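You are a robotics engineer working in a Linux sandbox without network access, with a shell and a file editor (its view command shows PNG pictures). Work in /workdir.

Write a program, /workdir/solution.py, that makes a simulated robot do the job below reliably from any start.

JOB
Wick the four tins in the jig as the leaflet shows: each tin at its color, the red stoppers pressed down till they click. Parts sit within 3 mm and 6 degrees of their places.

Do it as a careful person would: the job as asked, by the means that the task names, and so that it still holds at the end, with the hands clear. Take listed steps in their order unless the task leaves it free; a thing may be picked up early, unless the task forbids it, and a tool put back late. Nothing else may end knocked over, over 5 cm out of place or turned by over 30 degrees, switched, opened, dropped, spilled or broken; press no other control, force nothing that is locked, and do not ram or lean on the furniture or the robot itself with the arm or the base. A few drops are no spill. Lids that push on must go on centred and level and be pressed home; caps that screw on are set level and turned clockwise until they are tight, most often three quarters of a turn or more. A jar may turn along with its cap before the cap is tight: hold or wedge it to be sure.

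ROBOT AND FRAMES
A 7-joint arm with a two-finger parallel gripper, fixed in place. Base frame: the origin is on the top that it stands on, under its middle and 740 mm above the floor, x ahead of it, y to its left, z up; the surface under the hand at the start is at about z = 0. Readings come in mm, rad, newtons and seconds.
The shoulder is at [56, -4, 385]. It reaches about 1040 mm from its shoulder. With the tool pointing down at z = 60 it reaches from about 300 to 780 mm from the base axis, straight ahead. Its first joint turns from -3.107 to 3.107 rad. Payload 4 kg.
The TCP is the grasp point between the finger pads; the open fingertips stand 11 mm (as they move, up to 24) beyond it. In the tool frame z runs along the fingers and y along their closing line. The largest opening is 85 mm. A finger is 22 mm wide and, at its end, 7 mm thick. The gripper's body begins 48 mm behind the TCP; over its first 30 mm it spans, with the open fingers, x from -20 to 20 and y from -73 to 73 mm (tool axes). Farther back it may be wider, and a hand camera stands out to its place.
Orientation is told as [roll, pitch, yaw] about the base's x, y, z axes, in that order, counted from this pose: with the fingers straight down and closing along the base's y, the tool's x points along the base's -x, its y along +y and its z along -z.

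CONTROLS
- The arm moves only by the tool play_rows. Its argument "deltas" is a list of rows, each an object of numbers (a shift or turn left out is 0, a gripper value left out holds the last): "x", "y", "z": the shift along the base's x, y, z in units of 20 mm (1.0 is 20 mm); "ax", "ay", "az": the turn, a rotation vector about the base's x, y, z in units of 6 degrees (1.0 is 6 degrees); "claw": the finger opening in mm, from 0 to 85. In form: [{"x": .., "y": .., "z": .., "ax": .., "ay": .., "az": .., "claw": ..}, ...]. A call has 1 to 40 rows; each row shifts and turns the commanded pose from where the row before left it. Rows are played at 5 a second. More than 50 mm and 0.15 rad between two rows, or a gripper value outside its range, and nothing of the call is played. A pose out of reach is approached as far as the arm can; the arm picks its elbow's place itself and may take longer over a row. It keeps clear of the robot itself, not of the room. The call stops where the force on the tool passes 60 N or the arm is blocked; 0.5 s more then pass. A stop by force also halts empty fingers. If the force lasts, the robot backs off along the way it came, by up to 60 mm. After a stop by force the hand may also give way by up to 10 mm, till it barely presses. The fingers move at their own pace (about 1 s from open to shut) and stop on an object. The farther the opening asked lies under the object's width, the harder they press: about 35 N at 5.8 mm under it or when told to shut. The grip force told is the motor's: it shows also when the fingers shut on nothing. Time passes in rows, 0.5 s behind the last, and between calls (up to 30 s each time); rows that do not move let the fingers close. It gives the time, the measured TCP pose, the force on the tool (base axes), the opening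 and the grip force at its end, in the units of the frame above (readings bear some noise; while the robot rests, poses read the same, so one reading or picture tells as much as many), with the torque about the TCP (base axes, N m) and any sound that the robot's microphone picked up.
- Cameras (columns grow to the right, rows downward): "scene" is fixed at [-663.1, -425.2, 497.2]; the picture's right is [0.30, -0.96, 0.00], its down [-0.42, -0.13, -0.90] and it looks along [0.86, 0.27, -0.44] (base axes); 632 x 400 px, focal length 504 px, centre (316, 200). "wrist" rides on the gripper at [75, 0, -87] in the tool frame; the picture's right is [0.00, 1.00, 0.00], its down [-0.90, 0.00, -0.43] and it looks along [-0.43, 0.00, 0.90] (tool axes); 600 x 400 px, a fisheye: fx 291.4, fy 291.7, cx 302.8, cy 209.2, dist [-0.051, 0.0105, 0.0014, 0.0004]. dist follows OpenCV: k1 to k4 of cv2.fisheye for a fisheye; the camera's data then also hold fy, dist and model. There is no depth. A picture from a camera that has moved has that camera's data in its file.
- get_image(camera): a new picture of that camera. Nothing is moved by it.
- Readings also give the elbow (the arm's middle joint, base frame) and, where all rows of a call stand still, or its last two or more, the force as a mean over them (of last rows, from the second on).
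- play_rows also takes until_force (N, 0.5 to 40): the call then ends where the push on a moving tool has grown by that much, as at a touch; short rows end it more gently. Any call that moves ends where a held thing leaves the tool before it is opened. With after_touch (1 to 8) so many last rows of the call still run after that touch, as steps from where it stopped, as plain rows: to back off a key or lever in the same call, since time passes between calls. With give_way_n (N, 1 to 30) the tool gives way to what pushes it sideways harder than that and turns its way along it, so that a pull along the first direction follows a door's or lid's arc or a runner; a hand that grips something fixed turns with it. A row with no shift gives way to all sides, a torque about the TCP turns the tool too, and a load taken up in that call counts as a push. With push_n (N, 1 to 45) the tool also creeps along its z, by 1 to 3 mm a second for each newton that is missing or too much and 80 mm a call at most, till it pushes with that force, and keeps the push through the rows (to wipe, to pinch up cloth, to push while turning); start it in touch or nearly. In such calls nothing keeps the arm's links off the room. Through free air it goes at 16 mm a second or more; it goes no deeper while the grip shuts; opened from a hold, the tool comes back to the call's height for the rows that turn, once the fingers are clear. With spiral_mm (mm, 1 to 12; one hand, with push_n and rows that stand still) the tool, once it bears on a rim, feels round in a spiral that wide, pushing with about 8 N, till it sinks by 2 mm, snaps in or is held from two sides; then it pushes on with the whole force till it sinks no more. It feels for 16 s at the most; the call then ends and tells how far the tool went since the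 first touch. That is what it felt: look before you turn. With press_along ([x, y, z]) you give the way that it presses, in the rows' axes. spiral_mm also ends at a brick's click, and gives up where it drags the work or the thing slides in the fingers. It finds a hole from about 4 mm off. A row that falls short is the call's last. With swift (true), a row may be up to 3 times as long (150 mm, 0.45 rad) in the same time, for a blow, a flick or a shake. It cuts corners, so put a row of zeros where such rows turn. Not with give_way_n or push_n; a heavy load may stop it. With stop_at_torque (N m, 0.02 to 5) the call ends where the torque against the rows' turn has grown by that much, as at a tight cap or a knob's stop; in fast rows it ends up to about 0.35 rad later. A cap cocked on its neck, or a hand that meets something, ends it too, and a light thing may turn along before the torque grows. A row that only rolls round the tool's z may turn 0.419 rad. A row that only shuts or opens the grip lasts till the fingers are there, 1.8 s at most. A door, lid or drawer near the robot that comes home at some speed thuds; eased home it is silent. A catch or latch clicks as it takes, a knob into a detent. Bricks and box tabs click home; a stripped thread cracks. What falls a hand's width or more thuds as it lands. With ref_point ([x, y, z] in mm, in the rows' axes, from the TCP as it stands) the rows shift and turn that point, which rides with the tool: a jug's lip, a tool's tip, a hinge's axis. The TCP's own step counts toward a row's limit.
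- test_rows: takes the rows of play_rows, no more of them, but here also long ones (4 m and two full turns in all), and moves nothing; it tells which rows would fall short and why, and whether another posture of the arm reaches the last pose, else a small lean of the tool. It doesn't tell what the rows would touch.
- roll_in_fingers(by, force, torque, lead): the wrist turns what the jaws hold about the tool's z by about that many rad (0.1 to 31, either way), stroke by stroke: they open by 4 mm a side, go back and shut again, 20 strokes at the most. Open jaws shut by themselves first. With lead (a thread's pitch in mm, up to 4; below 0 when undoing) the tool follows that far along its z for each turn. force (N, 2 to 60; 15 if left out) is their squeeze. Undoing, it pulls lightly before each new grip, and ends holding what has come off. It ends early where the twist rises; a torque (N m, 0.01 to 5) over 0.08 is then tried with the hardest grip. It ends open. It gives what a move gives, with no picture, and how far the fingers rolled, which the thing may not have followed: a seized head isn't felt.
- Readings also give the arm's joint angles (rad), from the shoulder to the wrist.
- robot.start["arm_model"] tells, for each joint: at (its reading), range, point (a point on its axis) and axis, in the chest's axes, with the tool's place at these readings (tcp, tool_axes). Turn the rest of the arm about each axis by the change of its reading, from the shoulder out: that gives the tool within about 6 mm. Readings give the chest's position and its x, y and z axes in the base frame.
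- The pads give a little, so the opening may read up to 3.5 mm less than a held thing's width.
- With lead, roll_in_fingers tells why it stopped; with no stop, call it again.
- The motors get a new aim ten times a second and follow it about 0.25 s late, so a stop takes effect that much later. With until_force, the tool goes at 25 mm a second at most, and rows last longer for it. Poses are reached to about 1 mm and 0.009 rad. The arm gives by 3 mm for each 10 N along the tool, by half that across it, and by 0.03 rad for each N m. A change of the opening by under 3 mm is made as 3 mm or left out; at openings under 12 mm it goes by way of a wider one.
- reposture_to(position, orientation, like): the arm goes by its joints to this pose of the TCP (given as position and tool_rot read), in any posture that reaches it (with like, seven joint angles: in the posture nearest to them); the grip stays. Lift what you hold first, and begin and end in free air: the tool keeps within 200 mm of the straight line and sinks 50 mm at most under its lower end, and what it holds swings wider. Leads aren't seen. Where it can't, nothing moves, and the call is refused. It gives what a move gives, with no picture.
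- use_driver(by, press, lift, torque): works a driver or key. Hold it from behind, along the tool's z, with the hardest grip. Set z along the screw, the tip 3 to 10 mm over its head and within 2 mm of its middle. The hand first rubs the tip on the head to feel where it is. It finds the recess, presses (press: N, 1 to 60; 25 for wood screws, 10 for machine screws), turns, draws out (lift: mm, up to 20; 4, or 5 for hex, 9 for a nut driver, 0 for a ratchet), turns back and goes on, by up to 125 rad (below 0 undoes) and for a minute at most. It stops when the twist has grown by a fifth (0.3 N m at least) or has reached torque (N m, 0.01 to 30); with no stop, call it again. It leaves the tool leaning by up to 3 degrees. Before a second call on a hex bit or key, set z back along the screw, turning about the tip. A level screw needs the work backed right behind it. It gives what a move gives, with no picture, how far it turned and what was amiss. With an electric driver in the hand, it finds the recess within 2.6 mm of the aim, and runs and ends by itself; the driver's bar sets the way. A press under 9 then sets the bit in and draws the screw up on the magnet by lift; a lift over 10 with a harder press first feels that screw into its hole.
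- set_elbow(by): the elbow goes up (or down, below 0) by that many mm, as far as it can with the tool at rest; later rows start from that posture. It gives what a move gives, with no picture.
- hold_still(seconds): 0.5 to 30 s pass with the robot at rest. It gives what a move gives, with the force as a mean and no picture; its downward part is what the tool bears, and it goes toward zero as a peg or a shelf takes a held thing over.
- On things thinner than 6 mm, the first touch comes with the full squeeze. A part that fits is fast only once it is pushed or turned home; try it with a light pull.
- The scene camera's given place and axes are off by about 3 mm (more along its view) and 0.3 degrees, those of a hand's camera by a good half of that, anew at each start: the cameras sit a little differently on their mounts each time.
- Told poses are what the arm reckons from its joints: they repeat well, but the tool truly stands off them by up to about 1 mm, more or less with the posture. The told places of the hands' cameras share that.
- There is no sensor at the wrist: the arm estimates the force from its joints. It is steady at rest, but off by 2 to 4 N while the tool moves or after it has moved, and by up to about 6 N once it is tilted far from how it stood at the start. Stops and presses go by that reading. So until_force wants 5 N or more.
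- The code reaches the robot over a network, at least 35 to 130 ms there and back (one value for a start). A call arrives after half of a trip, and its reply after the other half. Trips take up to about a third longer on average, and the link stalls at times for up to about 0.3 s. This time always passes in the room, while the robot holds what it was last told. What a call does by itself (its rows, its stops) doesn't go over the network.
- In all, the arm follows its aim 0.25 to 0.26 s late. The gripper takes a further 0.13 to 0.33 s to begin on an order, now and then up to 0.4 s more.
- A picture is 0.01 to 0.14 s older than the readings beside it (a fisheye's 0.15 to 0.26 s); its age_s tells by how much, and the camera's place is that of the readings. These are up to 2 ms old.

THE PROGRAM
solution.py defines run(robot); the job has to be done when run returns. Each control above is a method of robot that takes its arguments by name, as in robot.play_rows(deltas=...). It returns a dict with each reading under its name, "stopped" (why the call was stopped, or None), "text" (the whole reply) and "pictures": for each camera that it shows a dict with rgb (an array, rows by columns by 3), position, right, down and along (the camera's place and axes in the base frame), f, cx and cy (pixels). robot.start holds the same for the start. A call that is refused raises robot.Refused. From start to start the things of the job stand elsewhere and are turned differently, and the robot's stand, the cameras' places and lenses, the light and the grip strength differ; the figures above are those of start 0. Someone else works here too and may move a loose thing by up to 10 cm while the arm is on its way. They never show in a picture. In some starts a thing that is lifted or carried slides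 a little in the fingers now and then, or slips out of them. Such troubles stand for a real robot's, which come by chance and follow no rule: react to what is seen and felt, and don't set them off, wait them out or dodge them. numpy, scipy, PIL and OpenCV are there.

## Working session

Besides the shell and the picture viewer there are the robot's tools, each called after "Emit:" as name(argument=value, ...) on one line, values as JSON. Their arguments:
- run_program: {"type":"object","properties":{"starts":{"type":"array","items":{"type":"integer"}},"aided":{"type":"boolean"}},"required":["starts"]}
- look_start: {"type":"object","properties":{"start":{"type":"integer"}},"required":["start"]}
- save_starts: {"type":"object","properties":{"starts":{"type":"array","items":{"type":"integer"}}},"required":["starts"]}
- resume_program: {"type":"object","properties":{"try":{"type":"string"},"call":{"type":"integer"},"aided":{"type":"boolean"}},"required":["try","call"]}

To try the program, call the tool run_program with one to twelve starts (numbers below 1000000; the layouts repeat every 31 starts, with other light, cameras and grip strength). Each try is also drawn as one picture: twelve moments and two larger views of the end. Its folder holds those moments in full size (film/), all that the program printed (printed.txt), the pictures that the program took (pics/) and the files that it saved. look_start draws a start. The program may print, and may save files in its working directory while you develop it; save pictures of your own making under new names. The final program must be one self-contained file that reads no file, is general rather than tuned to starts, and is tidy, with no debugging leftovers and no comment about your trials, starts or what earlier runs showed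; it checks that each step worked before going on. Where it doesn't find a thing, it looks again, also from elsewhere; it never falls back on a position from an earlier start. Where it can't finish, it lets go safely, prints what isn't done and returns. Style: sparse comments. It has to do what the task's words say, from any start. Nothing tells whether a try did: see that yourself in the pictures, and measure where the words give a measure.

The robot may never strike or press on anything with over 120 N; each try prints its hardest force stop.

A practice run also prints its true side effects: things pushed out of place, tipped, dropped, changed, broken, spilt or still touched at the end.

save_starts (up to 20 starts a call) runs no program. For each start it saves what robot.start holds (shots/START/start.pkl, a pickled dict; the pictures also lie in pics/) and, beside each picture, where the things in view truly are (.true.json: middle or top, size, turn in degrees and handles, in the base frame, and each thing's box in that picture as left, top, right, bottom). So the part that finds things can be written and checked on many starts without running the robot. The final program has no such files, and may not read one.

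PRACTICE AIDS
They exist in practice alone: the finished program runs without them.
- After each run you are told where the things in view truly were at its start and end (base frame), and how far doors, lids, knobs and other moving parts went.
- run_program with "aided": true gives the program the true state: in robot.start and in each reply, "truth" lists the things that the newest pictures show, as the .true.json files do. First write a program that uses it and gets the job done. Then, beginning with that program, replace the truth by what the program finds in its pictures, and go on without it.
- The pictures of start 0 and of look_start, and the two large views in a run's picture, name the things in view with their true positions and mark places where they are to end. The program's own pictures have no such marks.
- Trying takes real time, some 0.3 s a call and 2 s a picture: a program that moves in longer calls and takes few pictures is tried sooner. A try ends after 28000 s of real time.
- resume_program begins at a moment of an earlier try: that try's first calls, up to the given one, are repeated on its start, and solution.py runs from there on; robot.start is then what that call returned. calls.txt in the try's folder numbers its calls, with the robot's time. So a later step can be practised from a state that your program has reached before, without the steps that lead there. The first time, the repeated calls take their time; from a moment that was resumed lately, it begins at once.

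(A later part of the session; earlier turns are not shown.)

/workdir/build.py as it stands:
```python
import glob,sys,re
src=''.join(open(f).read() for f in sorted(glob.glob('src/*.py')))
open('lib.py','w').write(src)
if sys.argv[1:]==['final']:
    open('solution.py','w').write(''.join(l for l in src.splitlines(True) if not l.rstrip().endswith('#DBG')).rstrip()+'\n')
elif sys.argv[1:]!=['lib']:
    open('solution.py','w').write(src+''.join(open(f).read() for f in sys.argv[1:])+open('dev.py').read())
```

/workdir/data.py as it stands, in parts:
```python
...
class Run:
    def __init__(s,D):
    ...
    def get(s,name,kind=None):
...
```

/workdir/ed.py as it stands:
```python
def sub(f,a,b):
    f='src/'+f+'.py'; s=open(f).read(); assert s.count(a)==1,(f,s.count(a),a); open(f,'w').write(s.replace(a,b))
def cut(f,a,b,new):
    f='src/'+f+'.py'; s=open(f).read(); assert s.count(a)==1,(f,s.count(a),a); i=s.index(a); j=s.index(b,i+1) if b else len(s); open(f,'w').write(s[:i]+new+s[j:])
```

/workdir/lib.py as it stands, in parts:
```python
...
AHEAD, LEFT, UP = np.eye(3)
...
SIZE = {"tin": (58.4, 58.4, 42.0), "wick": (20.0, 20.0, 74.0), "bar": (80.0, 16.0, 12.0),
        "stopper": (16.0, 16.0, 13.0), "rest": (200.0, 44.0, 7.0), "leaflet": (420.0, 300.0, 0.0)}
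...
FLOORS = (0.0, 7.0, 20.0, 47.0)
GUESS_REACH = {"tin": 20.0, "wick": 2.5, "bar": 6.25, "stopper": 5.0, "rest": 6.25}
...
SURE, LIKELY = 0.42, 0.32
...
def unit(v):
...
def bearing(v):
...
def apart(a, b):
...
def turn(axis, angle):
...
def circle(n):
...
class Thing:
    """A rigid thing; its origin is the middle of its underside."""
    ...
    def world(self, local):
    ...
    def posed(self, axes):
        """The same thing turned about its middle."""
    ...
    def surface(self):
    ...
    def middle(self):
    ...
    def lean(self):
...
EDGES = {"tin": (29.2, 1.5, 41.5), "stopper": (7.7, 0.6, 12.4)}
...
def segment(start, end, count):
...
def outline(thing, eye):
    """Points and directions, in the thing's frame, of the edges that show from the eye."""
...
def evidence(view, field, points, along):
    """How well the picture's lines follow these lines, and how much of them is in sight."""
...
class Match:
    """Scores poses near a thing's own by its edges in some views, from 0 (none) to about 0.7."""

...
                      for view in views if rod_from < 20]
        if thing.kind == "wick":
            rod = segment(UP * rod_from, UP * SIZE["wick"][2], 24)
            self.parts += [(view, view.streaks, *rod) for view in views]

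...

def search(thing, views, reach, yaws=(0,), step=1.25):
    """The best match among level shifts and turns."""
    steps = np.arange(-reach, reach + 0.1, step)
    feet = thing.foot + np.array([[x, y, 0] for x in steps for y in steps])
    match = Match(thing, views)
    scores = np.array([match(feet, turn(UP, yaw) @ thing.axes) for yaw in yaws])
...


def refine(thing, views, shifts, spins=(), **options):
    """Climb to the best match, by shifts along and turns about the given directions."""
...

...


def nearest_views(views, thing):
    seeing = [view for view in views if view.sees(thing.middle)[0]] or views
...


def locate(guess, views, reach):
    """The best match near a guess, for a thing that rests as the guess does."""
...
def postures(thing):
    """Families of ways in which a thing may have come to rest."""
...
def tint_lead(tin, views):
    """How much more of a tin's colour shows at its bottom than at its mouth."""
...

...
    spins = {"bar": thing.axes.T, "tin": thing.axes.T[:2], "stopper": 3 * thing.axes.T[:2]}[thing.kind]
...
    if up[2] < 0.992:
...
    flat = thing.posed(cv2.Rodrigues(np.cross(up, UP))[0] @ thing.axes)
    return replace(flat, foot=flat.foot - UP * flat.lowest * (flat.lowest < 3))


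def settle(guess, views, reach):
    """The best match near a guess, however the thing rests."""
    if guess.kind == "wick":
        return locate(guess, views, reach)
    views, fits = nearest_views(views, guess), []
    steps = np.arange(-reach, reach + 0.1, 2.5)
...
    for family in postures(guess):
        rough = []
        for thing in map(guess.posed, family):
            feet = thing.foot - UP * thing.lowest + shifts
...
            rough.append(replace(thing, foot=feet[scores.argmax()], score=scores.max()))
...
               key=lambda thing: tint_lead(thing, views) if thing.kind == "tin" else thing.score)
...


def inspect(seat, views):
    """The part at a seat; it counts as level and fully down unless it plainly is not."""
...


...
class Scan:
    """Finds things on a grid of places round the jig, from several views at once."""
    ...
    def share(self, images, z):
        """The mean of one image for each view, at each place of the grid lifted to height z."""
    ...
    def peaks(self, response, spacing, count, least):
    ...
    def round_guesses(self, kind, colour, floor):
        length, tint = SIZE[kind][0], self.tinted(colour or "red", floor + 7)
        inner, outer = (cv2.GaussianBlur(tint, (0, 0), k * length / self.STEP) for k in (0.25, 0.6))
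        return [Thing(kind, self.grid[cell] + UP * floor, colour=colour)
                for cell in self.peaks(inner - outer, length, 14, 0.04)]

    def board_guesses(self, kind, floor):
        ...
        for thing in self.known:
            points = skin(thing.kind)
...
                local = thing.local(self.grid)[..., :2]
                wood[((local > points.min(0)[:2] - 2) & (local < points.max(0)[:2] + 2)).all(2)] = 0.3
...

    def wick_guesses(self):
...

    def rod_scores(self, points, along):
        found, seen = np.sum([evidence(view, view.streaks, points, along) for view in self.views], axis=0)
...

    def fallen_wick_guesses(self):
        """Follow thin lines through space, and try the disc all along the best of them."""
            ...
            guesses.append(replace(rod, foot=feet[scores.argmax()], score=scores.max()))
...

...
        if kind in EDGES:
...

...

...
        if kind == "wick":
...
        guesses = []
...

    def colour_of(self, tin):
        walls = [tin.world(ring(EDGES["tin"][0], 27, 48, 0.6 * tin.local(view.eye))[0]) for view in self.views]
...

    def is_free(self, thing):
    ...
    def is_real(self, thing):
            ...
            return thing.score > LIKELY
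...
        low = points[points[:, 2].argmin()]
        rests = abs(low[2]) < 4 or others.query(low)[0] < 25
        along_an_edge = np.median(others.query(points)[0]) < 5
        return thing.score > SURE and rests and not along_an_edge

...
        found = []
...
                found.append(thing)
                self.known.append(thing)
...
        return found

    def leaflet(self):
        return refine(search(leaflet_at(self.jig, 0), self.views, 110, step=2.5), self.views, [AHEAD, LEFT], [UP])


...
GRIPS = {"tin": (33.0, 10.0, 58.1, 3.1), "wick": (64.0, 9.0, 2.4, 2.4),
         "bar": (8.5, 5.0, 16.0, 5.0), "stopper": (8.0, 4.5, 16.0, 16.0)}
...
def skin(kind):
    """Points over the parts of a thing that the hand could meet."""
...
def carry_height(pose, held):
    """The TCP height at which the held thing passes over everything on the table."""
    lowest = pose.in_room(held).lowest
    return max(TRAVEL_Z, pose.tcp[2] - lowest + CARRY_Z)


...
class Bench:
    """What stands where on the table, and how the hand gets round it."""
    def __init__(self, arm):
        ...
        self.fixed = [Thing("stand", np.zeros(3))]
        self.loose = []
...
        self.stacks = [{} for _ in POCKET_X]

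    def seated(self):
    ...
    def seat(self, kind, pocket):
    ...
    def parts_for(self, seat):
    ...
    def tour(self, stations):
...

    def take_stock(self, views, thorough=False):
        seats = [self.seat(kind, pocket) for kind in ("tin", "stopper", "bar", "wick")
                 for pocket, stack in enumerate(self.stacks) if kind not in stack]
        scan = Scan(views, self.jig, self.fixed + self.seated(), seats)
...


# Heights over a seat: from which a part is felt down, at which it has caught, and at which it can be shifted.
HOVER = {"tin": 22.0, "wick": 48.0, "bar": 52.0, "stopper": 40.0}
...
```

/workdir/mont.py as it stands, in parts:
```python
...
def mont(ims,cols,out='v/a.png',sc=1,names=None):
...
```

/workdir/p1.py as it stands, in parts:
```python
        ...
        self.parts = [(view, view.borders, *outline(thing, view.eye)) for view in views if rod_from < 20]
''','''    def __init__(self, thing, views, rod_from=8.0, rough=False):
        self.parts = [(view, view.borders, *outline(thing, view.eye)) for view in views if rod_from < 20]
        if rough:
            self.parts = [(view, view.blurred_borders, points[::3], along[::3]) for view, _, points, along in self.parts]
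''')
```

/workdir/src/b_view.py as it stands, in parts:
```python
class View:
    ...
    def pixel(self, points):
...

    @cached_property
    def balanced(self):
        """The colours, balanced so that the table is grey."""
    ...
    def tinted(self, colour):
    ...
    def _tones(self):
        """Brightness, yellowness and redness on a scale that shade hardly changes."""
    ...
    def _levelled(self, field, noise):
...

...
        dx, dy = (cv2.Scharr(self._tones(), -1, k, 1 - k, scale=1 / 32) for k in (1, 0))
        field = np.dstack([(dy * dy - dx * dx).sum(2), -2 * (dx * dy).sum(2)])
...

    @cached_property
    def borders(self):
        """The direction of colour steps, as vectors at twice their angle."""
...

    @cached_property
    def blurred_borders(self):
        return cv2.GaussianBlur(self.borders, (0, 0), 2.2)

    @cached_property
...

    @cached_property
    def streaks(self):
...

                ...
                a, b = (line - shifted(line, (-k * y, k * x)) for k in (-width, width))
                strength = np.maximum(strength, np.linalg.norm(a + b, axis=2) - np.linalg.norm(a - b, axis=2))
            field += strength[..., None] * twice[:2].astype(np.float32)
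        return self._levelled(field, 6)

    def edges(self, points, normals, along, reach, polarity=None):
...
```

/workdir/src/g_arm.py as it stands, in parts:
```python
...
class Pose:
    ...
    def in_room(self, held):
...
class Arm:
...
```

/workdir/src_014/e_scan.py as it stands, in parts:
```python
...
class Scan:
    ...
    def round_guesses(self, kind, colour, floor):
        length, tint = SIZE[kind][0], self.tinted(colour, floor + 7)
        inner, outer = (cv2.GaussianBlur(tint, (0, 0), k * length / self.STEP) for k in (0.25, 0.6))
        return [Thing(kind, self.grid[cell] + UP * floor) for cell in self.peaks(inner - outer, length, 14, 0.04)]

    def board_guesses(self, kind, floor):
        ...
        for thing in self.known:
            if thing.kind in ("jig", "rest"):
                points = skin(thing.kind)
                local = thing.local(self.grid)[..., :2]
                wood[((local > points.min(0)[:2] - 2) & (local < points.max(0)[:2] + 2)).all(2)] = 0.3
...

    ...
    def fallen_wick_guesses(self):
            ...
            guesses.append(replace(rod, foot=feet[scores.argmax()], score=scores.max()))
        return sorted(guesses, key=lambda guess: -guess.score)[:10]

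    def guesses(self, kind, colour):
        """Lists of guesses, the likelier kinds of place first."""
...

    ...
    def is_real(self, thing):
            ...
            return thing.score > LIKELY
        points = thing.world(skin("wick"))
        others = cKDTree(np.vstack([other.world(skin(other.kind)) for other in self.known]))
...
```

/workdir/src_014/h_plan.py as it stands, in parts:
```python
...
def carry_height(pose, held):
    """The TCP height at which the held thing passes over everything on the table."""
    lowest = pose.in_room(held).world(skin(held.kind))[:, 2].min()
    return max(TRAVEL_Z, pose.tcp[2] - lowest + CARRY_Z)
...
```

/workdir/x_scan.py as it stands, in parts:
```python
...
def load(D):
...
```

```bash
cd /workdir && cat > p3.py <<'EOF'
from ed import *
cut('b_view','''    @cached_property
    def borders(self):''','''    @cached_property
    def streaks(self):''','''    def _steps(self):
        dx, dy = (cv2.Scharr(self._tones(), -1, k, 1 - k, scale=1 / 32) for k in (1, 0))
        field = np.dstack([(dy * dy - dx * dx).sum(2), -2 * (dx * dy).sum(2)])
        return field / np.sqrt(np.linalg.norm(field, axis=2, keepdims=True) + 1e-6)

    @cached_property
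    def borders(self):
        """The direction of colour steps, as vectors at twice their angle."""
        return self._levelled(self._steps(), 3)

    @cached_property
    def blurred_borders(self):
        return cv2.GaussianBlur(self.borders, (0, 0), 2.2)

    @cached_property
    def crisp_borders(self):
        field = self._steps()
        size = np.linalg.norm(field, axis=2)
        peak = cv2.dilate(size, cv2.getStructuringElement(cv2.MORPH_ELLIPSE, (7, 7)))
        return field * (self.clear / (peak + 3 * np.median(size[self.clear > 0]) + 0.3))[..., None]

''')
sub('d_match','''    def __init__(self, thing, views, rod_from=8.0, rough=False):
        self.parts = [(view, view.borders, *outline(thing, view.eye)) for view in views if rod_from < 20]
        if rough:
            self.parts = [(view, view.blurred_borders, points[::3], along[::3]) for view, _, points, along in self.parts]
''','''    def __init__(self, thing, views, rod_from=8.0, borders="borders", stride=1):
        self.parts = [(view, getattr(view, borders), *(part[::stride] for part in outline(thing, view.eye)))
                      for view in views if rod_from < 20]
''')
cut('e_scan','def settle(guess, views, reach):','def inspect(seat, views):','''def fit_freely(thing, views):
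    """Refine the whole pose; a thing is likelier to lie flat than to lean."""
    spins = {"bar": thing.axes.T, "tin": thing.axes.T[:2], "stopper": 3 * thing.axes.T[:2]}[thing.kind]
    thing = refine(thing, views, np.eye(3), spins, borders="crisp_borders")
    side = unit(thing.axes[2] * [thing.kind != "bar", 1, 0])
    up = max((thing.axes @ way for way in (UP, -UP, side)), key=lambda way: way[2])
    if up[2] < 0.992:
        return replace(thing, score=thing.score - 0.04)
    flat = thing.posed(cv2.Rodrigues(np.cross(up, UP))[0] @ thing.axes)
    return replace(flat, foot=flat.foot - UP * flat.lowest * (flat.lowest < 3))


def settle(guess, views, reach):
    """The best match near a guess, however the thing rests."""
    if guess.kind == "wick":
        return locate(guess, views, reach)
    views, fits = nearest_views(views, guess), []
    steps = np.arange(-reach, reach + 0.1, 2.5)
    along = steps * (2.5 if guess.kind == "bar" else 1)
    shifts = np.array(list(itertools.product(along, steps, FLOORS))) @ turn(UP, guess.yaw).T
    for family in postures(guess):
        rough = []
        for thing in map(guess.posed, family):
            feet = thing.foot - UP * thing.lowest + shifts
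            scores = Match(thing, views, borders="blurred_borders", stride=3)(feet, thing.axes)
            rough.append(replace(thing, foot=feet[scores.argmax()], score=scores.max()))
        fits += [fit_freely(thing, views) for thing in best_first(rough)[:2]]
    best = best_first(fits)[0]
    best = max(best, fit_freely(best.posed(best.axes @ turn(AHEAD, 180)), views),
               key=lambda thing: tint_lead(thing, views) if thing.kind == "tin" else thing.score)
    return replace(best, score=Match(best, views)(best.foot + np.outer((-1, 0, 1), UP), best.axes).max())


''')
sub('e_scan','def nearest_views(','''def best_first(things):
    return sorted(things, key=lambda thing: -thing.score)


def nearest_views(''')
sub('e_scan','''        return sorted(guesses, key=lambda guess: -guess.score)[:10]
''','''        return best_first(guesses)[:10]
''')
sub('e_scan','''            if thing.kind in ("jig", "rest"):
                points = skin(thing.kind)
''','''            points = skin(thing.kind)
            if thing.kind in ("jig", "rest") and points[:, 2].max() > floor:
''')
cut('e_scan','    def guesses(self, kind, colour):','    def colour_of(','''    def guesses(self, kind, colour, floor):
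        if kind in EDGES:
            return self.round_guesses(kind, colour, floor)[:4 if colour else None]
        return self.board_guesses(kind, floor)[:3 if kind == "rest" else None]

    def standing(self, kind, colour):
        guesses = self.wick_guesses() if kind == "wick" else self.guesses(kind, colour, 0)
        return ([locate(guess, self.views, GUESS_REACH[kind]) for guess in guesses if self.is_free(guess)]
                + [inspect(seat, self.views) for seat in self.seats if (seat.kind, seat.colour) == (kind, colour)])

    def fallen(self, kind, colour):
        if kind == "wick":
            return [locate(guess, self.views, GUESS_REACH[kind]) for guess in self.fallen_wick_guesses()]
        taken = cKDTree(np.vstack([thing.surface[:, :2] for thing in self.known if thing.kind in (kind, "leaflet")]))
        guesses = []
        for floor in FLOORS:
            guesses += [guess for guess in self.guesses(kind, colour, floor) if taken.query(guess.foot[:2])[0] > 9
                        and all(apart(guess.foot, other.foot) > 7 for other in guesses)][:3]
        return [settle(guess, self.views, max(10, GUESS_REACH[kind])) for guess in guesses]

''')
sub('e_scan','''self.tinted(colour, floor + 7)''','''self.tinted(colour or "red", floor + 7)''')
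sub('e_scan','''        return [Thing(kind, self.grid[cell] + UP * floor) for cell in self.peaks(inner - outer, length, 14, 0.04)]''',
'''        return [Thing(kind, self.grid[cell] + UP * floor, colour=colour)
                for cell in self.peaks(inner - outer, length, 14, 0.04)]''')
cut('e_scan','    def find(self, kind, count','    def leaflet(self):','''    def find(self, kind, count, colour="", fallen=False):
        found = []
        for thing in best_first((self.fallen if fallen else self.standing)(kind, colour)):
            if (len(found) < count and self.is_real(thing) and self.is_free(thing)
                    and (kind != "tin" or self.colour_of(thing) == colour)):
                found.append(thing)
                self.known.append(thing)
            elif self.is_free(thing): self.bad = getattr(self, 'bad', []) + [thing] #DBG
        return found

''')
cut('i_bench','    def take_stock(',None,'''    def take_stock(self, views, thorough=False):
        seats = [self.seat(kind, pocket) for kind in ("tin", "stopper", "bar", "wick")
                 for pocket, stack in enumerate(self.stacks) if kind not in stack]
        scan = Scan(views, self.jig, self.fixed + self.seated(), seats)
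        missing, found = Counter((seat.kind, seat.colour) for seat in seats), []
        for fallen in (False, True)[:1 + thorough]:
            new = [thing for (kind, colour), count in missing.items() for thing in scan.find(kind, count, colour, fallen)]
            for thing in new:
                unmoved = any(apart(thing.foot, old.foot) < 3 and not old.doubtful for old in self.parts_for(thing))
                thing.doubtful = fallen or (self.disturbed and not unmoved)
            missing -= Counter((thing.kind, thing.colour) for thing in new)
            found += new
        self.loose = found
        self.scan = scan if __name__ == 'lib' else None #DBG
        print('  stock', len(self.loose), '/', len(seats), 'min %.2f' % min([t.score for t in self.loose] + [1]), *['%s%s l%d' % (t.kind, t.middle.round(), t.lean) for t in self.loose if t.doubtful]) #DBG
        return not missing


''')
sub('i_bench','''        self.loose = []
''','''        self.loose = []
        self.disturbed = False
''')
import glob,re
for f in glob.glob('src/[e-j]*.py'):
    s=open(f).read(); s=re.sub(r'(\w+)\.world\(skin\(\1\.kind\)\)',r'\1.surface',s); s=s.replace('thing.world(skin("wick"))','thing.surface').replace('pose.in_room(held).world(skin(held.kind))[:, 2].min()','pose.in_room(held).lowest'); open(f,'w').write(s)
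EOF
python3 p3.py && python3 build.py lib && cat > x_stock.py <<'EOF'
from data import *; import sys,time,io,contextlib
L=pickle.load(open('layouts.pkl','rb'))
def bench_of(s):
    r=Run('015_start%d'%s); W=list(r.get('tour'))[-1][1]; T=list({tuple(t.t['centre']):t for v in W for t in v.truth if t.kind in GRIPS}.values())
    b=Bench(Arm(r)); b.fixed=[Thing(**d) for d in L[s]['fixed']]; b.jig=b.fixed[1]; b.colours=L[s]['colours']; b.disturbed=True
    for tag,G in r.groups:
        if tag[0]=='post':
            st=b.stacks[tag[2]][tag[1]]=b.seat(tag[1],tag[2]); T=[t for t in T if not(t.kind==st.kind and np.linalg.norm(t.t['centre']-st.middle)<5)]
    return b,W,T
if __name__=='__main__':
  for s in map(int,sys.argv[1:]):
    b,W,T=bench_of(s); t0=time.time()
    with contextlib.redirect_stdout(io.StringIO()): b.take_stock(W,True)
    o=[];used=set()
    for t in sorted(T,key=lambda t:t.kind):
        c=np.array(t.t['centre']); f=min([x for x in b.loose if x.kind==t.kind],key=lambda x:np.linalg.norm(x.middle-c),default=None)
        if f is None or np.linalg.norm(f.middle-c)>9:
            g=max([x.score for x in b.scan.bad if x.kind==t.kind and np.linalg.norm(x.middle-c)<9]+[0]); o.append('MISS %s%s t%d (%.2f)'%(t.kind,c.astype(int),t.t['tilt'],g))
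        else:
            used.add(f)
            if abs(f.lean-t.t['tilt'])>8: o.append('%s t%d->%d'%(t.kind[:4],t.t['tilt'],f.lean))
    o+=['FALSE %s%s l%d %.2f'%(x.kind,x.middle.round().astype(int),x.lean,x.score) for x in b.loose if x not in used]
    print(s,len(used),'/',len(T),round(time.time()-t0),'s:','; '.join(o))
EOF
export OMP_NUM_THREADS=1 OPENBLAS_NUM_THREADS=1; python3 x_stock.py 0 1 3 4 > o1 2>&1 & python3 x_stock.py 5 7 8 > o2 2>&1; wait; cat o1 o2
```

```text
0 8 / 13 113 s: bar t180->0; stop t168->179; MISS stopper[ 226 -147   20] t12 (0.00); MISS stopper[-84 -98   7] t90 (0.39); MISS wick[ 376 -146    7] t95 (0.00); MISS wick[ 362 -139    6] t97 (0.40); MISS wick[ 272 -310    9] t92 (0.00)
1 9 / 13 105 s: MISS bar[285 253  51] t0 (0.06); MISS bar[307 171  51] t0 (0.00); stop t90->0; stop t90->0; stop t90->0; MISS wick[243 312  24] t99 (0.00); MISS wick[337 183  18] t77 (0.00)
3 8 / 13 103 s: MISS bar[345 106  18] t20 (0.41); MISS stopper[375  43  21] t103 (0.30); MISS stopper[532 180  22] t120 (0.40); stop t90->0; MISS wick[503  50   9] t91 (0.00); MISS wick[402  89  26] t97 (0.00)
4 13 / 13 73 s: bar t180->0; stop t90->0; stop t90->0; stop t180->0; stop t90->0
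5 11 / 13 105 s: MISS bar[344 131  13] t180 (0.00); stop t180->0; stop t90->0; stop t90->0; MISS wick[384 227   9] t102 (0.00)
7 11 / 13 110 s: MISS bar[288 225  21] t0 (0.00); bar t137->0; stop t90->0; stop t90->0; stop t90->0; tin t180->0; MISS wick[397 571   6] t97 (0.00)
8 9 / 13 106 s: bar t180->0; stop t90->0; MISS stopper[281 193  22] t117 (0.32); tin t170->0; MISS wick[363 340   6] t97 (0.37); MISS wick[377 314   9] t91 (0.00); MISS wick[358 260   9] t91 (0.00)
```

```bash
cd /workdir && cat > x_w.py <<'EOF'
from x_stock import *; from mont import mont
ims=[];names=[]
for s in (0,1,3,4,5,7,8):
    b,W,T=bench_of(s)
    for t in T:
        if t.kind=='wick' and t.t['tilt']>80:
            c=np.array(t.t['centre']); v=nearest_views(W,Thing('stopper',c))[0]; d=np.linalg.norm(v.eye-c); w=int(291/d*110); p=tuple(map(float,v.pixel(c)))
            ims.append(cv2.resize(cv2.getRectSubPix(bgr(v,1),(w,w),p),(200,200),interpolation=cv2.INTER_CUBIC)); names.append('s%d z%d t%d d%d'%(s,c[2],t.t['tilt'],d))
            ims.append(cv2.resize(cv2.getRectSubPix((np.linalg.norm(v.streaks,axis=2)*255).astype(np.uint8),(w,w),p),(200,200),interpolation=cv2.INTER_CUBIC)); names.append('')
mont(ims,6,names=names)
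EOF
python3 x_w.py
```

```text
(no output)
```

View /workdir/v/a.png

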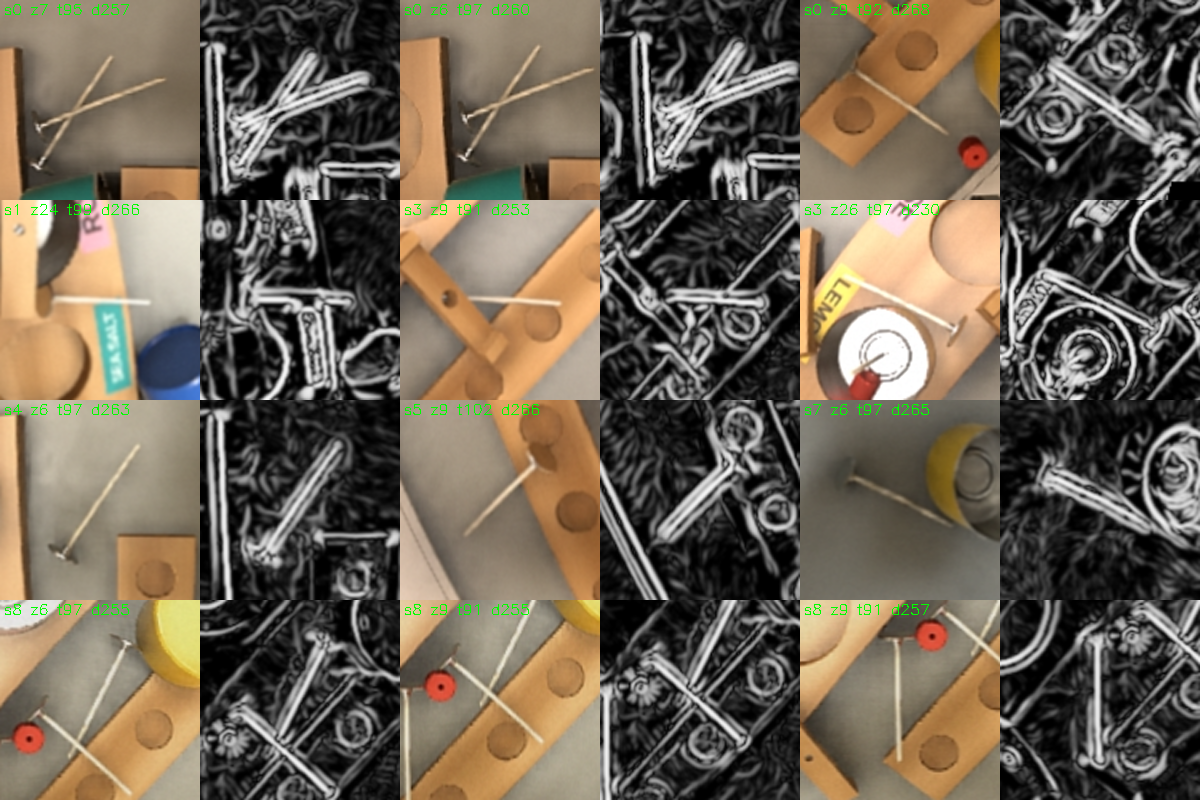

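```bash
cd /workdir && cat > p4.py <<'EOF'
from ed import *
sub('b_view','''    @cached_property
    def streaks(self):
        """The direction of thin lines, as vectors at twice their angle."""
        def shifted''','''    def _lines(self, contrast):
        def shifted''')
sub('b_view','''                strength = np.maximum(strength, np.linalg.norm(a + b, axis=2) - np.linalg.norm(a - b, axis=2))
            field += strength[..., None] * twice[:2].astype(np.float32)
        return self._levelled(field, 6)
''','''                strength = np.maximum(strength, contrast(a, b))
            field += strength[..., None] * twice[:2].astype(np.float32)
        return field

    @cached_property
    def streaks(self):
        """The direction of thin lines, as vectors at twice their angle."""
        return self._levelled(self._lines(lambda a, b: np.linalg.norm(a + b, axis=2) - np.linalg.norm(a - b, axis=2)), 6)

    @cached_property
    def pale_streaks(self):
        return self._levelled(self._lines(lambda a, b: 0.1 * np.minimum(a, b)[..., 0]), 6)
''')
sub('d_match','''            self.parts += [(view, view.streaks, *rod) for view in views]''','''            self.parts += [(view, view.pale_streaks if thing.lean > 45 else view.streaks, *rod) for view in views]''')
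cut('e_scan','    def rod_scores(','    def guesses(self','''    def rod_scores(self, points, along, pale):
        found, seen = np.sum([evidence(view, view.pale_streaks if pale else view.streaks, points, along)
                              for view in self.views], axis=0)
        return found / (seen + 1)

    def fallen_wick_guesses(self, pale):
        """Follow thin lines through space, and try the disc all along the best of them.

        A wick that lies low catches the light; a steep one may be paler or darker than its ground."""
        ways = np.vstack([circle(int(60 * np.sin(a))) * np.sin(a) + UP * np.cos(a)
                          for a in np.radians(np.arange(49, 90, 8) if pale else np.arange(14, 45, 7))])[:, None]
        strength = [np.linalg.norm(view.pale_streaks if pale else view.streaks, axis=2) for view in self.views]
        leaflet = next(thing for thing in self.known if thing.kind == "leaflet")
        on_table, rods, guesses = cKDTree(leaflet.surface[:, :2]).query(self.grid[..., :2], distance_upper_bound=6)[0] > 6, [], []
        for z in range(5, 60, 5):
            for cell in self.peaks(self.share(strength, z) * on_table, 20, 30, 0.2):
                point = self.grid[cell] + UP * z
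                scores = self.rod_scores(point + ways * np.linspace(-16, 16, 7)[:, None], ways, pale)
                way = ways[scores.argmax(), 0]
                axes = turn(UP, bearing(way)) @ turn(LEFT, np.degrees(np.arccos(way[2])))
                rods.append(Thing("wick", point - way * SIZE["wick"][2] / 2, axes, score=scores.max()))
        for rod in best_first(rods):
            if len(guesses) < 40 and all(np.linalg.norm(guess.surface - rod.middle, axis=1).min() > 5 for guess in guesses):
                guesses += [self.slide_disc(rod), self.slide_disc(rod.posed(rod.axes @ turn(AHEAD, 180)))]
        return best_first(guesses)[:12]

    def slide_disc(self, rod):
        views, across = nearest_views(self.views, rod), rod.axes.T[:2]
        rod = refine(replace(rod, foot=rod.world(-15 * UP)), views, across, across, rod_from=30)
        feet = rod.world(np.outer(np.arange(-21, 52, 1.5), UP))
        scores = Match(rod, views)(feet, rod.axes)
        return replace(rod, foot=feet[scores.argmax()], score=scores.max())

''')
sub('e_scan','''for guess in self.fallen_wick_guesses()]''','''
                    for pale in (True, False) for guess in self.fallen_wick_guesses(pale)]''')
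sub('e_scan','''GUESS_REACH[kind]) 
''','''GUESS_REACH[kind])
''')
cut('e_scan','''        points = thing.surface
        others =''','    def find(self','''        others = cKDTree(np.vstack([other.surface for other in self.known]))
        low = thing.surface[thing.surface[:, 2].argmin()]
        rests = low[2] > -4 and (low[2] < 4 or others.query(low)[0] < 25)
        beyond = thing.world(np.linspace((-20, 82), (-8, 94), 5).T[..., None] * UP)
        runs_on = self.rod_scores(beyond, thing.axes[:, 2], thing.lean > 45).max()
        thing.dbg = (round(runs_on, 2), round(np.median(others.query(thing.surface)[0]), 1), rests) #DBG
        return thing.score > SURE and rests and runs_on < 0.25

''')
EOF
python3 p4.py && python3 build.py lib && cat > x_w2.py <<'EOF'
from x_stock import *
for s in sys.argv[1:]:
    if s.isdigit(): b,W,T=bench_of(int(s))
    else:
        r=Run(s); n=int(s.split('start')[1]); W=next(r.get('tour'))[1]; T=r.tour()[1]; b=Bench(Arm(r)); b.fixed=[Thing(**d) for d in L[n]['fixed']]; b.jig=b.fixed[1]; b.colours=L[n]['colours']
    with contextlib.redirect_stdout(io.StringIO()): b.take_stock(W)
    S=b.scan; t0=time.time(); F=best_first(S.fallen('wick','')); T=[t for t in T if t.kind=='wick' and t.t['tilt']>8]
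    print(s,round(time.time()-t0),'s',[t.t['tilt'] for t in T]); nf=0; done={}
    for f in F:
        if not S.is_free(f) or f.lean<8: continue
        real=S.is_real(f); t=min(T,key=lambda t:np.linalg.norm(f.middle-t.t['centre']),default=None); e=np.linalg.norm(f.middle-t.t['centre']) if t else 99
        if e<12:
            if any(f.axes[:,2]@a>.9 for a in done.setdefault(t,[])): continue
            done[t].append(f.axes[:,2])
        elif not f.dbg[2] or (nf:=nf+1)>2: continue
        print('   ','t%d e%.1f'%(t.t['tilt'],e) if e<12 else 'false',f.middle.round(),'l%d s%.2f'%(f.lean,f.score),*f.dbg,'REAL'*int(real))
EOF
export OMP_NUM_THREADS=1 OPENBLAS_NUM_THREADS=1; python3 x_w2.py 0 1 3 4 > o1 2>&1 & python3 x_w2.py 5 7 8 014_start9 > o2 2>&1; wait; cat o1 o2
```

```text
0 18 s [95, 97, 92]
    t92 e1.4 [ 271. -310.   10.] l89 s0.59 -0.0 4.0 True REAL
    t95 e2.9 [ 374. -146.    9.] l95 s0.55 0.01 35.4 True REAL
    false [ 343. -113.   21.] l93 s0.45 0.15 2.7 True REAL
    false [ 296. -243.    8.] l97 s0.45 0.33 3.1 True 
    t95 e11.9 [ 386. -152.    7.] l84 s0.39 0.31 44.0 False 
    t95 e9.0 [ 372. -138.    8.] l110 s0.35 0.08 32.0 False 
    t97 e3.6 [ 361. -140.    9.] l41 s0.32 0.21 35.0 False 
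1 17 s [99, 77]
    t77 e1.8 [338. 183.  19.] l74 s0.50 -0.04 10.8 True REAL
    false [165.  82.  17.] l82 s0.48 0.09 22.3 True REAL
    false [249.  59.  22.] l91 s0.45 0.13 2.4 True REAL
3 15 s [79, 91, 97]
    false [391.  97.  28.] l84 s0.66 0.19 6.8 True REAL
    t79 e1.3 [539. 127.  18.] l77 s0.60 0.01 19.0 True REAL
    t97 e2.0 [403.  88.  27.] l92 s0.57 -0.05 6.7 True REAL
    false [524.  59.   9.] l90 s0.49 0.65 2.4 True 
    t91 e6.1 [509.  50.  11.] l92 s0.39 0.05 8.6 True 
4 16 s [97]
    t97 e1.4 [366. 444.   7.] l95 s0.57 0.01 24.5 True REAL
    false [379. 394.   8.] l89 s0.44 0.7 2.4 True 
    false [365. 102.  17.] l87 s0.44 0.05 25.6 True REAL
    t97 e5.4 [370. 450.   7.] l84 s0.40 0.01 31.0 False 
    t97 e2.0 [366. 445.   4.] l69 s0.33 0.03 27.3 False 
5 16 s [102, 69]
    t102 e3.6 [381. 225.  11.] l101 s0.59 0.01 12.5 True REAL
    t69 e1.2 [272. 137.  23.] l68 s0.57 0.04 13.4 True REAL
    false [392.  49.  40.] l23 s0.51 0.28 20.3 True 
    t69 e8.5 [266. 133.  26.] l109 s0.47 -0.02 12.2 True REAL
    false [309. 186.  18.] l94 s0.46 0.08 18.8 True REAL
    t102 e10.3 [394. 230.   8.] l77 s0.41 0.03 16.3 False 
7 17 s [97, 52]
    t52 e1.2 [285. 308.  39.] l51 s0.63 0.08 12.3 True REAL
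    t97 e1.7 [396. 571.   8.] l94 s0.53 0.01 24.4 True REAL
    false [160.  73.  15.] l81 s0.49 0.09 41.5 True REAL
    false [397. 375.   9.] l86 s0.45 0.57 3.3 True 
    t52 e2.2 [286. 307.  38.] l128 s0.37 0.1 12.2 True 
8 15 s [97, 91, 91]
    false [360. 313.  11.] l91 s0.63 0.3 7.5 True 
    t91 e7.3 [384. 313.  11.] l91 s0.61 0.02 5.0 True REAL
    t91 e2.7 [356. 260.  11.] l89 s0.50 0.01 11.6 True REAL
    false [378. 339.   9.] l101 s0.47 0.21 3.0 True REAL
014_start9 16 s [64]
    t64 e1.2 [318. 431.  26.] l63 s0.58 0.01 12.4 True REAL
    false [306. 432.  32.] l115 s0.53 0.12 15.5 True REAL
    false [306. 432.  32.] l115 s0.51 0.13 15.5 True REAL
```

```bash
cd /workdir && cat > p5.py <<'EOF'
from ed import *
cut('d_match','    def __init__(self, thing, views, rod_from','def search(','''    def __init__(self, thing, views, borders="borders", stride=1, rod_only=False):
        self.parts = [(view, getattr(view, borders), *(part[::stride] for part in outline(thing, view.eye)))
                      for view in views if not rod_only]
        self.blanks = []
        if thing.kind == "wick":
            rod = segment(UP * 18, UP * 56, 12) if rod_only else segment(UP * 6, UP * SIZE["wick"][2], 24)
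            self.parts += [(view, view.pale_streaks if thing.lean > 45 else view.streaks, *rod) for view in views]
            if thing.lean > 45 and not rod_only:
                self.blanks = [(view, view.pale_streaks, *segment(UP * z, UP * (z + 8), 4))
                               for view in views for z in (-9, 75)]

    def __call__(self, feet, axes):
        def summed(parts):
            return np.sum([evidence(view, field, np.reshape(feet, (-1, 1, 3)) + points @ axes.T, along @ axes.T)
                           for view, field, points, along in parts], axis=0)

        total, sight = summed(self.parts)
        return (total - (0.4 * summed(self.blanks)[0] if self.blanks else 0)) / (sight + 0.2)


''')
sub('e_scan','''        rod = refine(replace(rod, foot=rod.world(-15 * UP)), views, across, across, rod_from=30)
        feet = rod.world(np.outer(np.arange(-21, 52, 1.5), UP))
''','''        rod = refine(rod, views, across, 2 * across, rod_only=True)
        feet = rod.world(np.outer(np.arange(-33, 34, 1.5), UP))
''')
sub('e_scan','''        return replace(rod, foot=feet[scores.argmax()], score=scores.max())

    def guesses''','''        return refine(replace(rod, foot=feet[scores.argmax()]), views, np.eye(3), across)

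    def guesses''')
sub('e_scan','''            return [locate(guess, self.views, GUESS_REACH[kind])
                    for pale in (True, False) for guess in self.fallen_wick_guesses(pale)]''','''            return self.fallen_wicks(pale=True) + self.fallen_wicks(pale=False)''')
sub('e_scan','def fallen_wick_guesses(','def fallen_wicks(')
sub('e_scan','''        for rod in best_first(rods):
            if len(guesses) < 40 and all(np.linalg.norm(guess.surface - rod.middle, axis=1).min() > 5 for guess in guesses):
                guesses += [self.slide_disc(rod), self.slide_disc(rod.posed(rod.axes @ turn(AHEAD, 180)))]
        return best_first(guesses)[:12]
''','''        for rod in best_first(rods):
            if all(np.linalg.norm(guess.middle - rod.middle) > 14 for guess in guesses):
                guesses.append(rod)
        return [self.slide_disc(rod.posed(rod.axes @ turn(AHEAD, flip))) for rod in guesses[:24] for flip in (0, 180)]
''')
EOF
python3 p5.py && python3 build.py lib; sed -i 's/b.take_stock(W)$/b.take_stock(W); b.scan.find("bar",4-sum(t.kind=="bar" for t in b.loose),"",True)/' x_w2.py; export OMP_NUM_THREADS=1 OPENBLAS_NUM_THREADS=1; python3 x_w2.py 0 1 3 4 > o1 2>&1 & python3 x_w2.py 5 7 8 014_start9 > o2 2>&1; wait; cat o1 o2
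```

```text
0 31 s [95, 97, 92]
    t92 e1.4 [ 271. -310.   10.] l89 s0.57 -0.0 4.1 True REAL
    t95 e2.9 [ 374. -146.    9.] l93 s0.50 0.0 35.6 True REAL
    false [ 203. -244.   20.] l87 s0.42 0.13 2.5 True 
    false [ 275. -264.    7.] l90 s0.40 0.05 1.8 True 
    t97 e1.6 [ 363. -140.    6.] l91 s0.39 0.0 28.8 True 
    t97 e3.4 [ 365. -140.    8.] l85 s0.34 0.0 37.3 False 
    t92 e6.2 [ 276. -314.   10.] l90 s0.34 0.09 6.2 True 
    t95 e5.3 [ 380. -149.    8.] l88 s0.34 0.02 41.3 True 
    t97 e3.7 [ 361. -140.    9.] l41 s0.32 0.22 35.0 False 
    t97 e5.4 [ 357. -141.    6.] l135 s0.22 0.02 35.6 False 
1 30 s [99, 77]
    t99 e3.9 [245. 310.  27.] l98 s0.52 -0.02 8.3 True REAL
    t77 e1.9 [338. 183.  20.] l75 s0.52 -0.04 10.7 True REAL
    t77 e2.9 [336. 184.  20.] l100 s0.40 -0.09 8.8 True 
    false [238. 355.  20.] l96 s0.39 0.01 3.1 True 
    false [238. 355.  20.] l96 s0.39 0.01 3.1 True 
    t99 e4.4 [239. 313.  25.] l84 s0.37 -0.02 7.8 True 
3 28 s [79, 91, 97]
    t79 e1.8 [538. 127.  18.] l78 s0.57 0.01 18.6 True REAL
    t97 e1.1 [402.  88.  27.] l93 s0.56 -0.04 6.2 True REAL
    false [391.  96.  29.] l83 s0.55 0.03 6.5 True REAL
    t97 e10.9 [393.  95.  25.] l85 s0.53 -0.06 5.2 True REAL
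    false [546.  81.   8.] l89 s0.42 0.36 2.2 True 
    t79 e2.5 [537. 127.  19.] l99 s0.38 0.01 12.3 True 
    t91 e3.1 [503.  51.  12.] l93 s0.37 -0.02 4.6 True 
4 29 s [97]
    t97 e2.0 [366. 444.   8.] l93 s0.54 0.01 24.4 True REAL
    false [246. 252.  21.] l93 s0.37 0.04 2.5 True 
    false [246. 261.  21.] l89 s0.36 -0.01 2.2 True 
    t97 e3.7 [369. 448.   7.] l83 s0.36 0.01 29.5 False 
5 27 s [102, 69]
    t69 e1.4 [272. 137.  23.] l69 s0.58 0.04 9.9 True REAL
    t102 e3.5 [382. 226.  11.] l99 s0.57 0.01 12.3 True REAL
    false [392.  49.  40.] l23 s0.51 0.27 20.4 True 
    t69 e4.0 [269. 135.  24.] l108 s0.43 0.01 10.4 True REAL
    false [340. 127.  16.] l93 s0.43 0.0 10.5 True REAL
    t102 e4.1 [388. 228.  10.] l78 s0.36 0.01 18.1 False 
7 28 s [97, 52]
    t52 e1.0 [286. 308.  38.] l51 s0.66 0.08 11.8 True REAL
    t97 e1.8 [396. 571.   8.] l94 s0.51 0.01 24.5 True REAL
    false [162.  73.  18.] l93 s0.44 0.14 5.2 True REAL
    false [367.  60.  19.] l95 s0.42 0.06 5.9 True 
    t52 e3.5 [286. 306.  37.] l123 s0.41 0.13 12.1 True 
    t97 e2.8 [397. 571.   9.] l84 s0.22 0.02 13.8 False 
8 26 s [97, 91, 91]
    t91 e6.5 [383. 313.  10.] l94 s0.54 -0.0 5.7 True REAL
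    false [ -46. -134.   37.] l45 s0.52 0.04 8.3 True REAL
    t91 e2.6 [375. 313.  10.] l89 s0.52 0.01 5.3 True REAL
    t91 e3.0 [356. 260.  11.] l88 s0.48 0.01 11.6 True REAL
    t91 e2.9 [358. 258.  11.] l87 s0.42 -0.01 11.0 True 
    t97 e7.4 [360. 347.   6.] l86 s0.39 0.01 10.3 False 
    false [378. 279.  11.] l94 s0.38 0.14 4.8 True 
    t97 e1.8 [362. 340.   7.] l95 s0.37 0.15 9.8 True 
014_start9 30 s [64]
    t64 e1.5 [318. 431.  26.] l62 s0.59 0.0 12.5 True REAL
    t64 e3.8 [315. 432.  28.] l115 s0.46 -0.02 14.6 True REAL
    false [245. 311.  21.] l89 s0.39 -0.02 2.2 True 
    false [238. 512.  21.] l91 s0.36 0.0 2.5 True 
```

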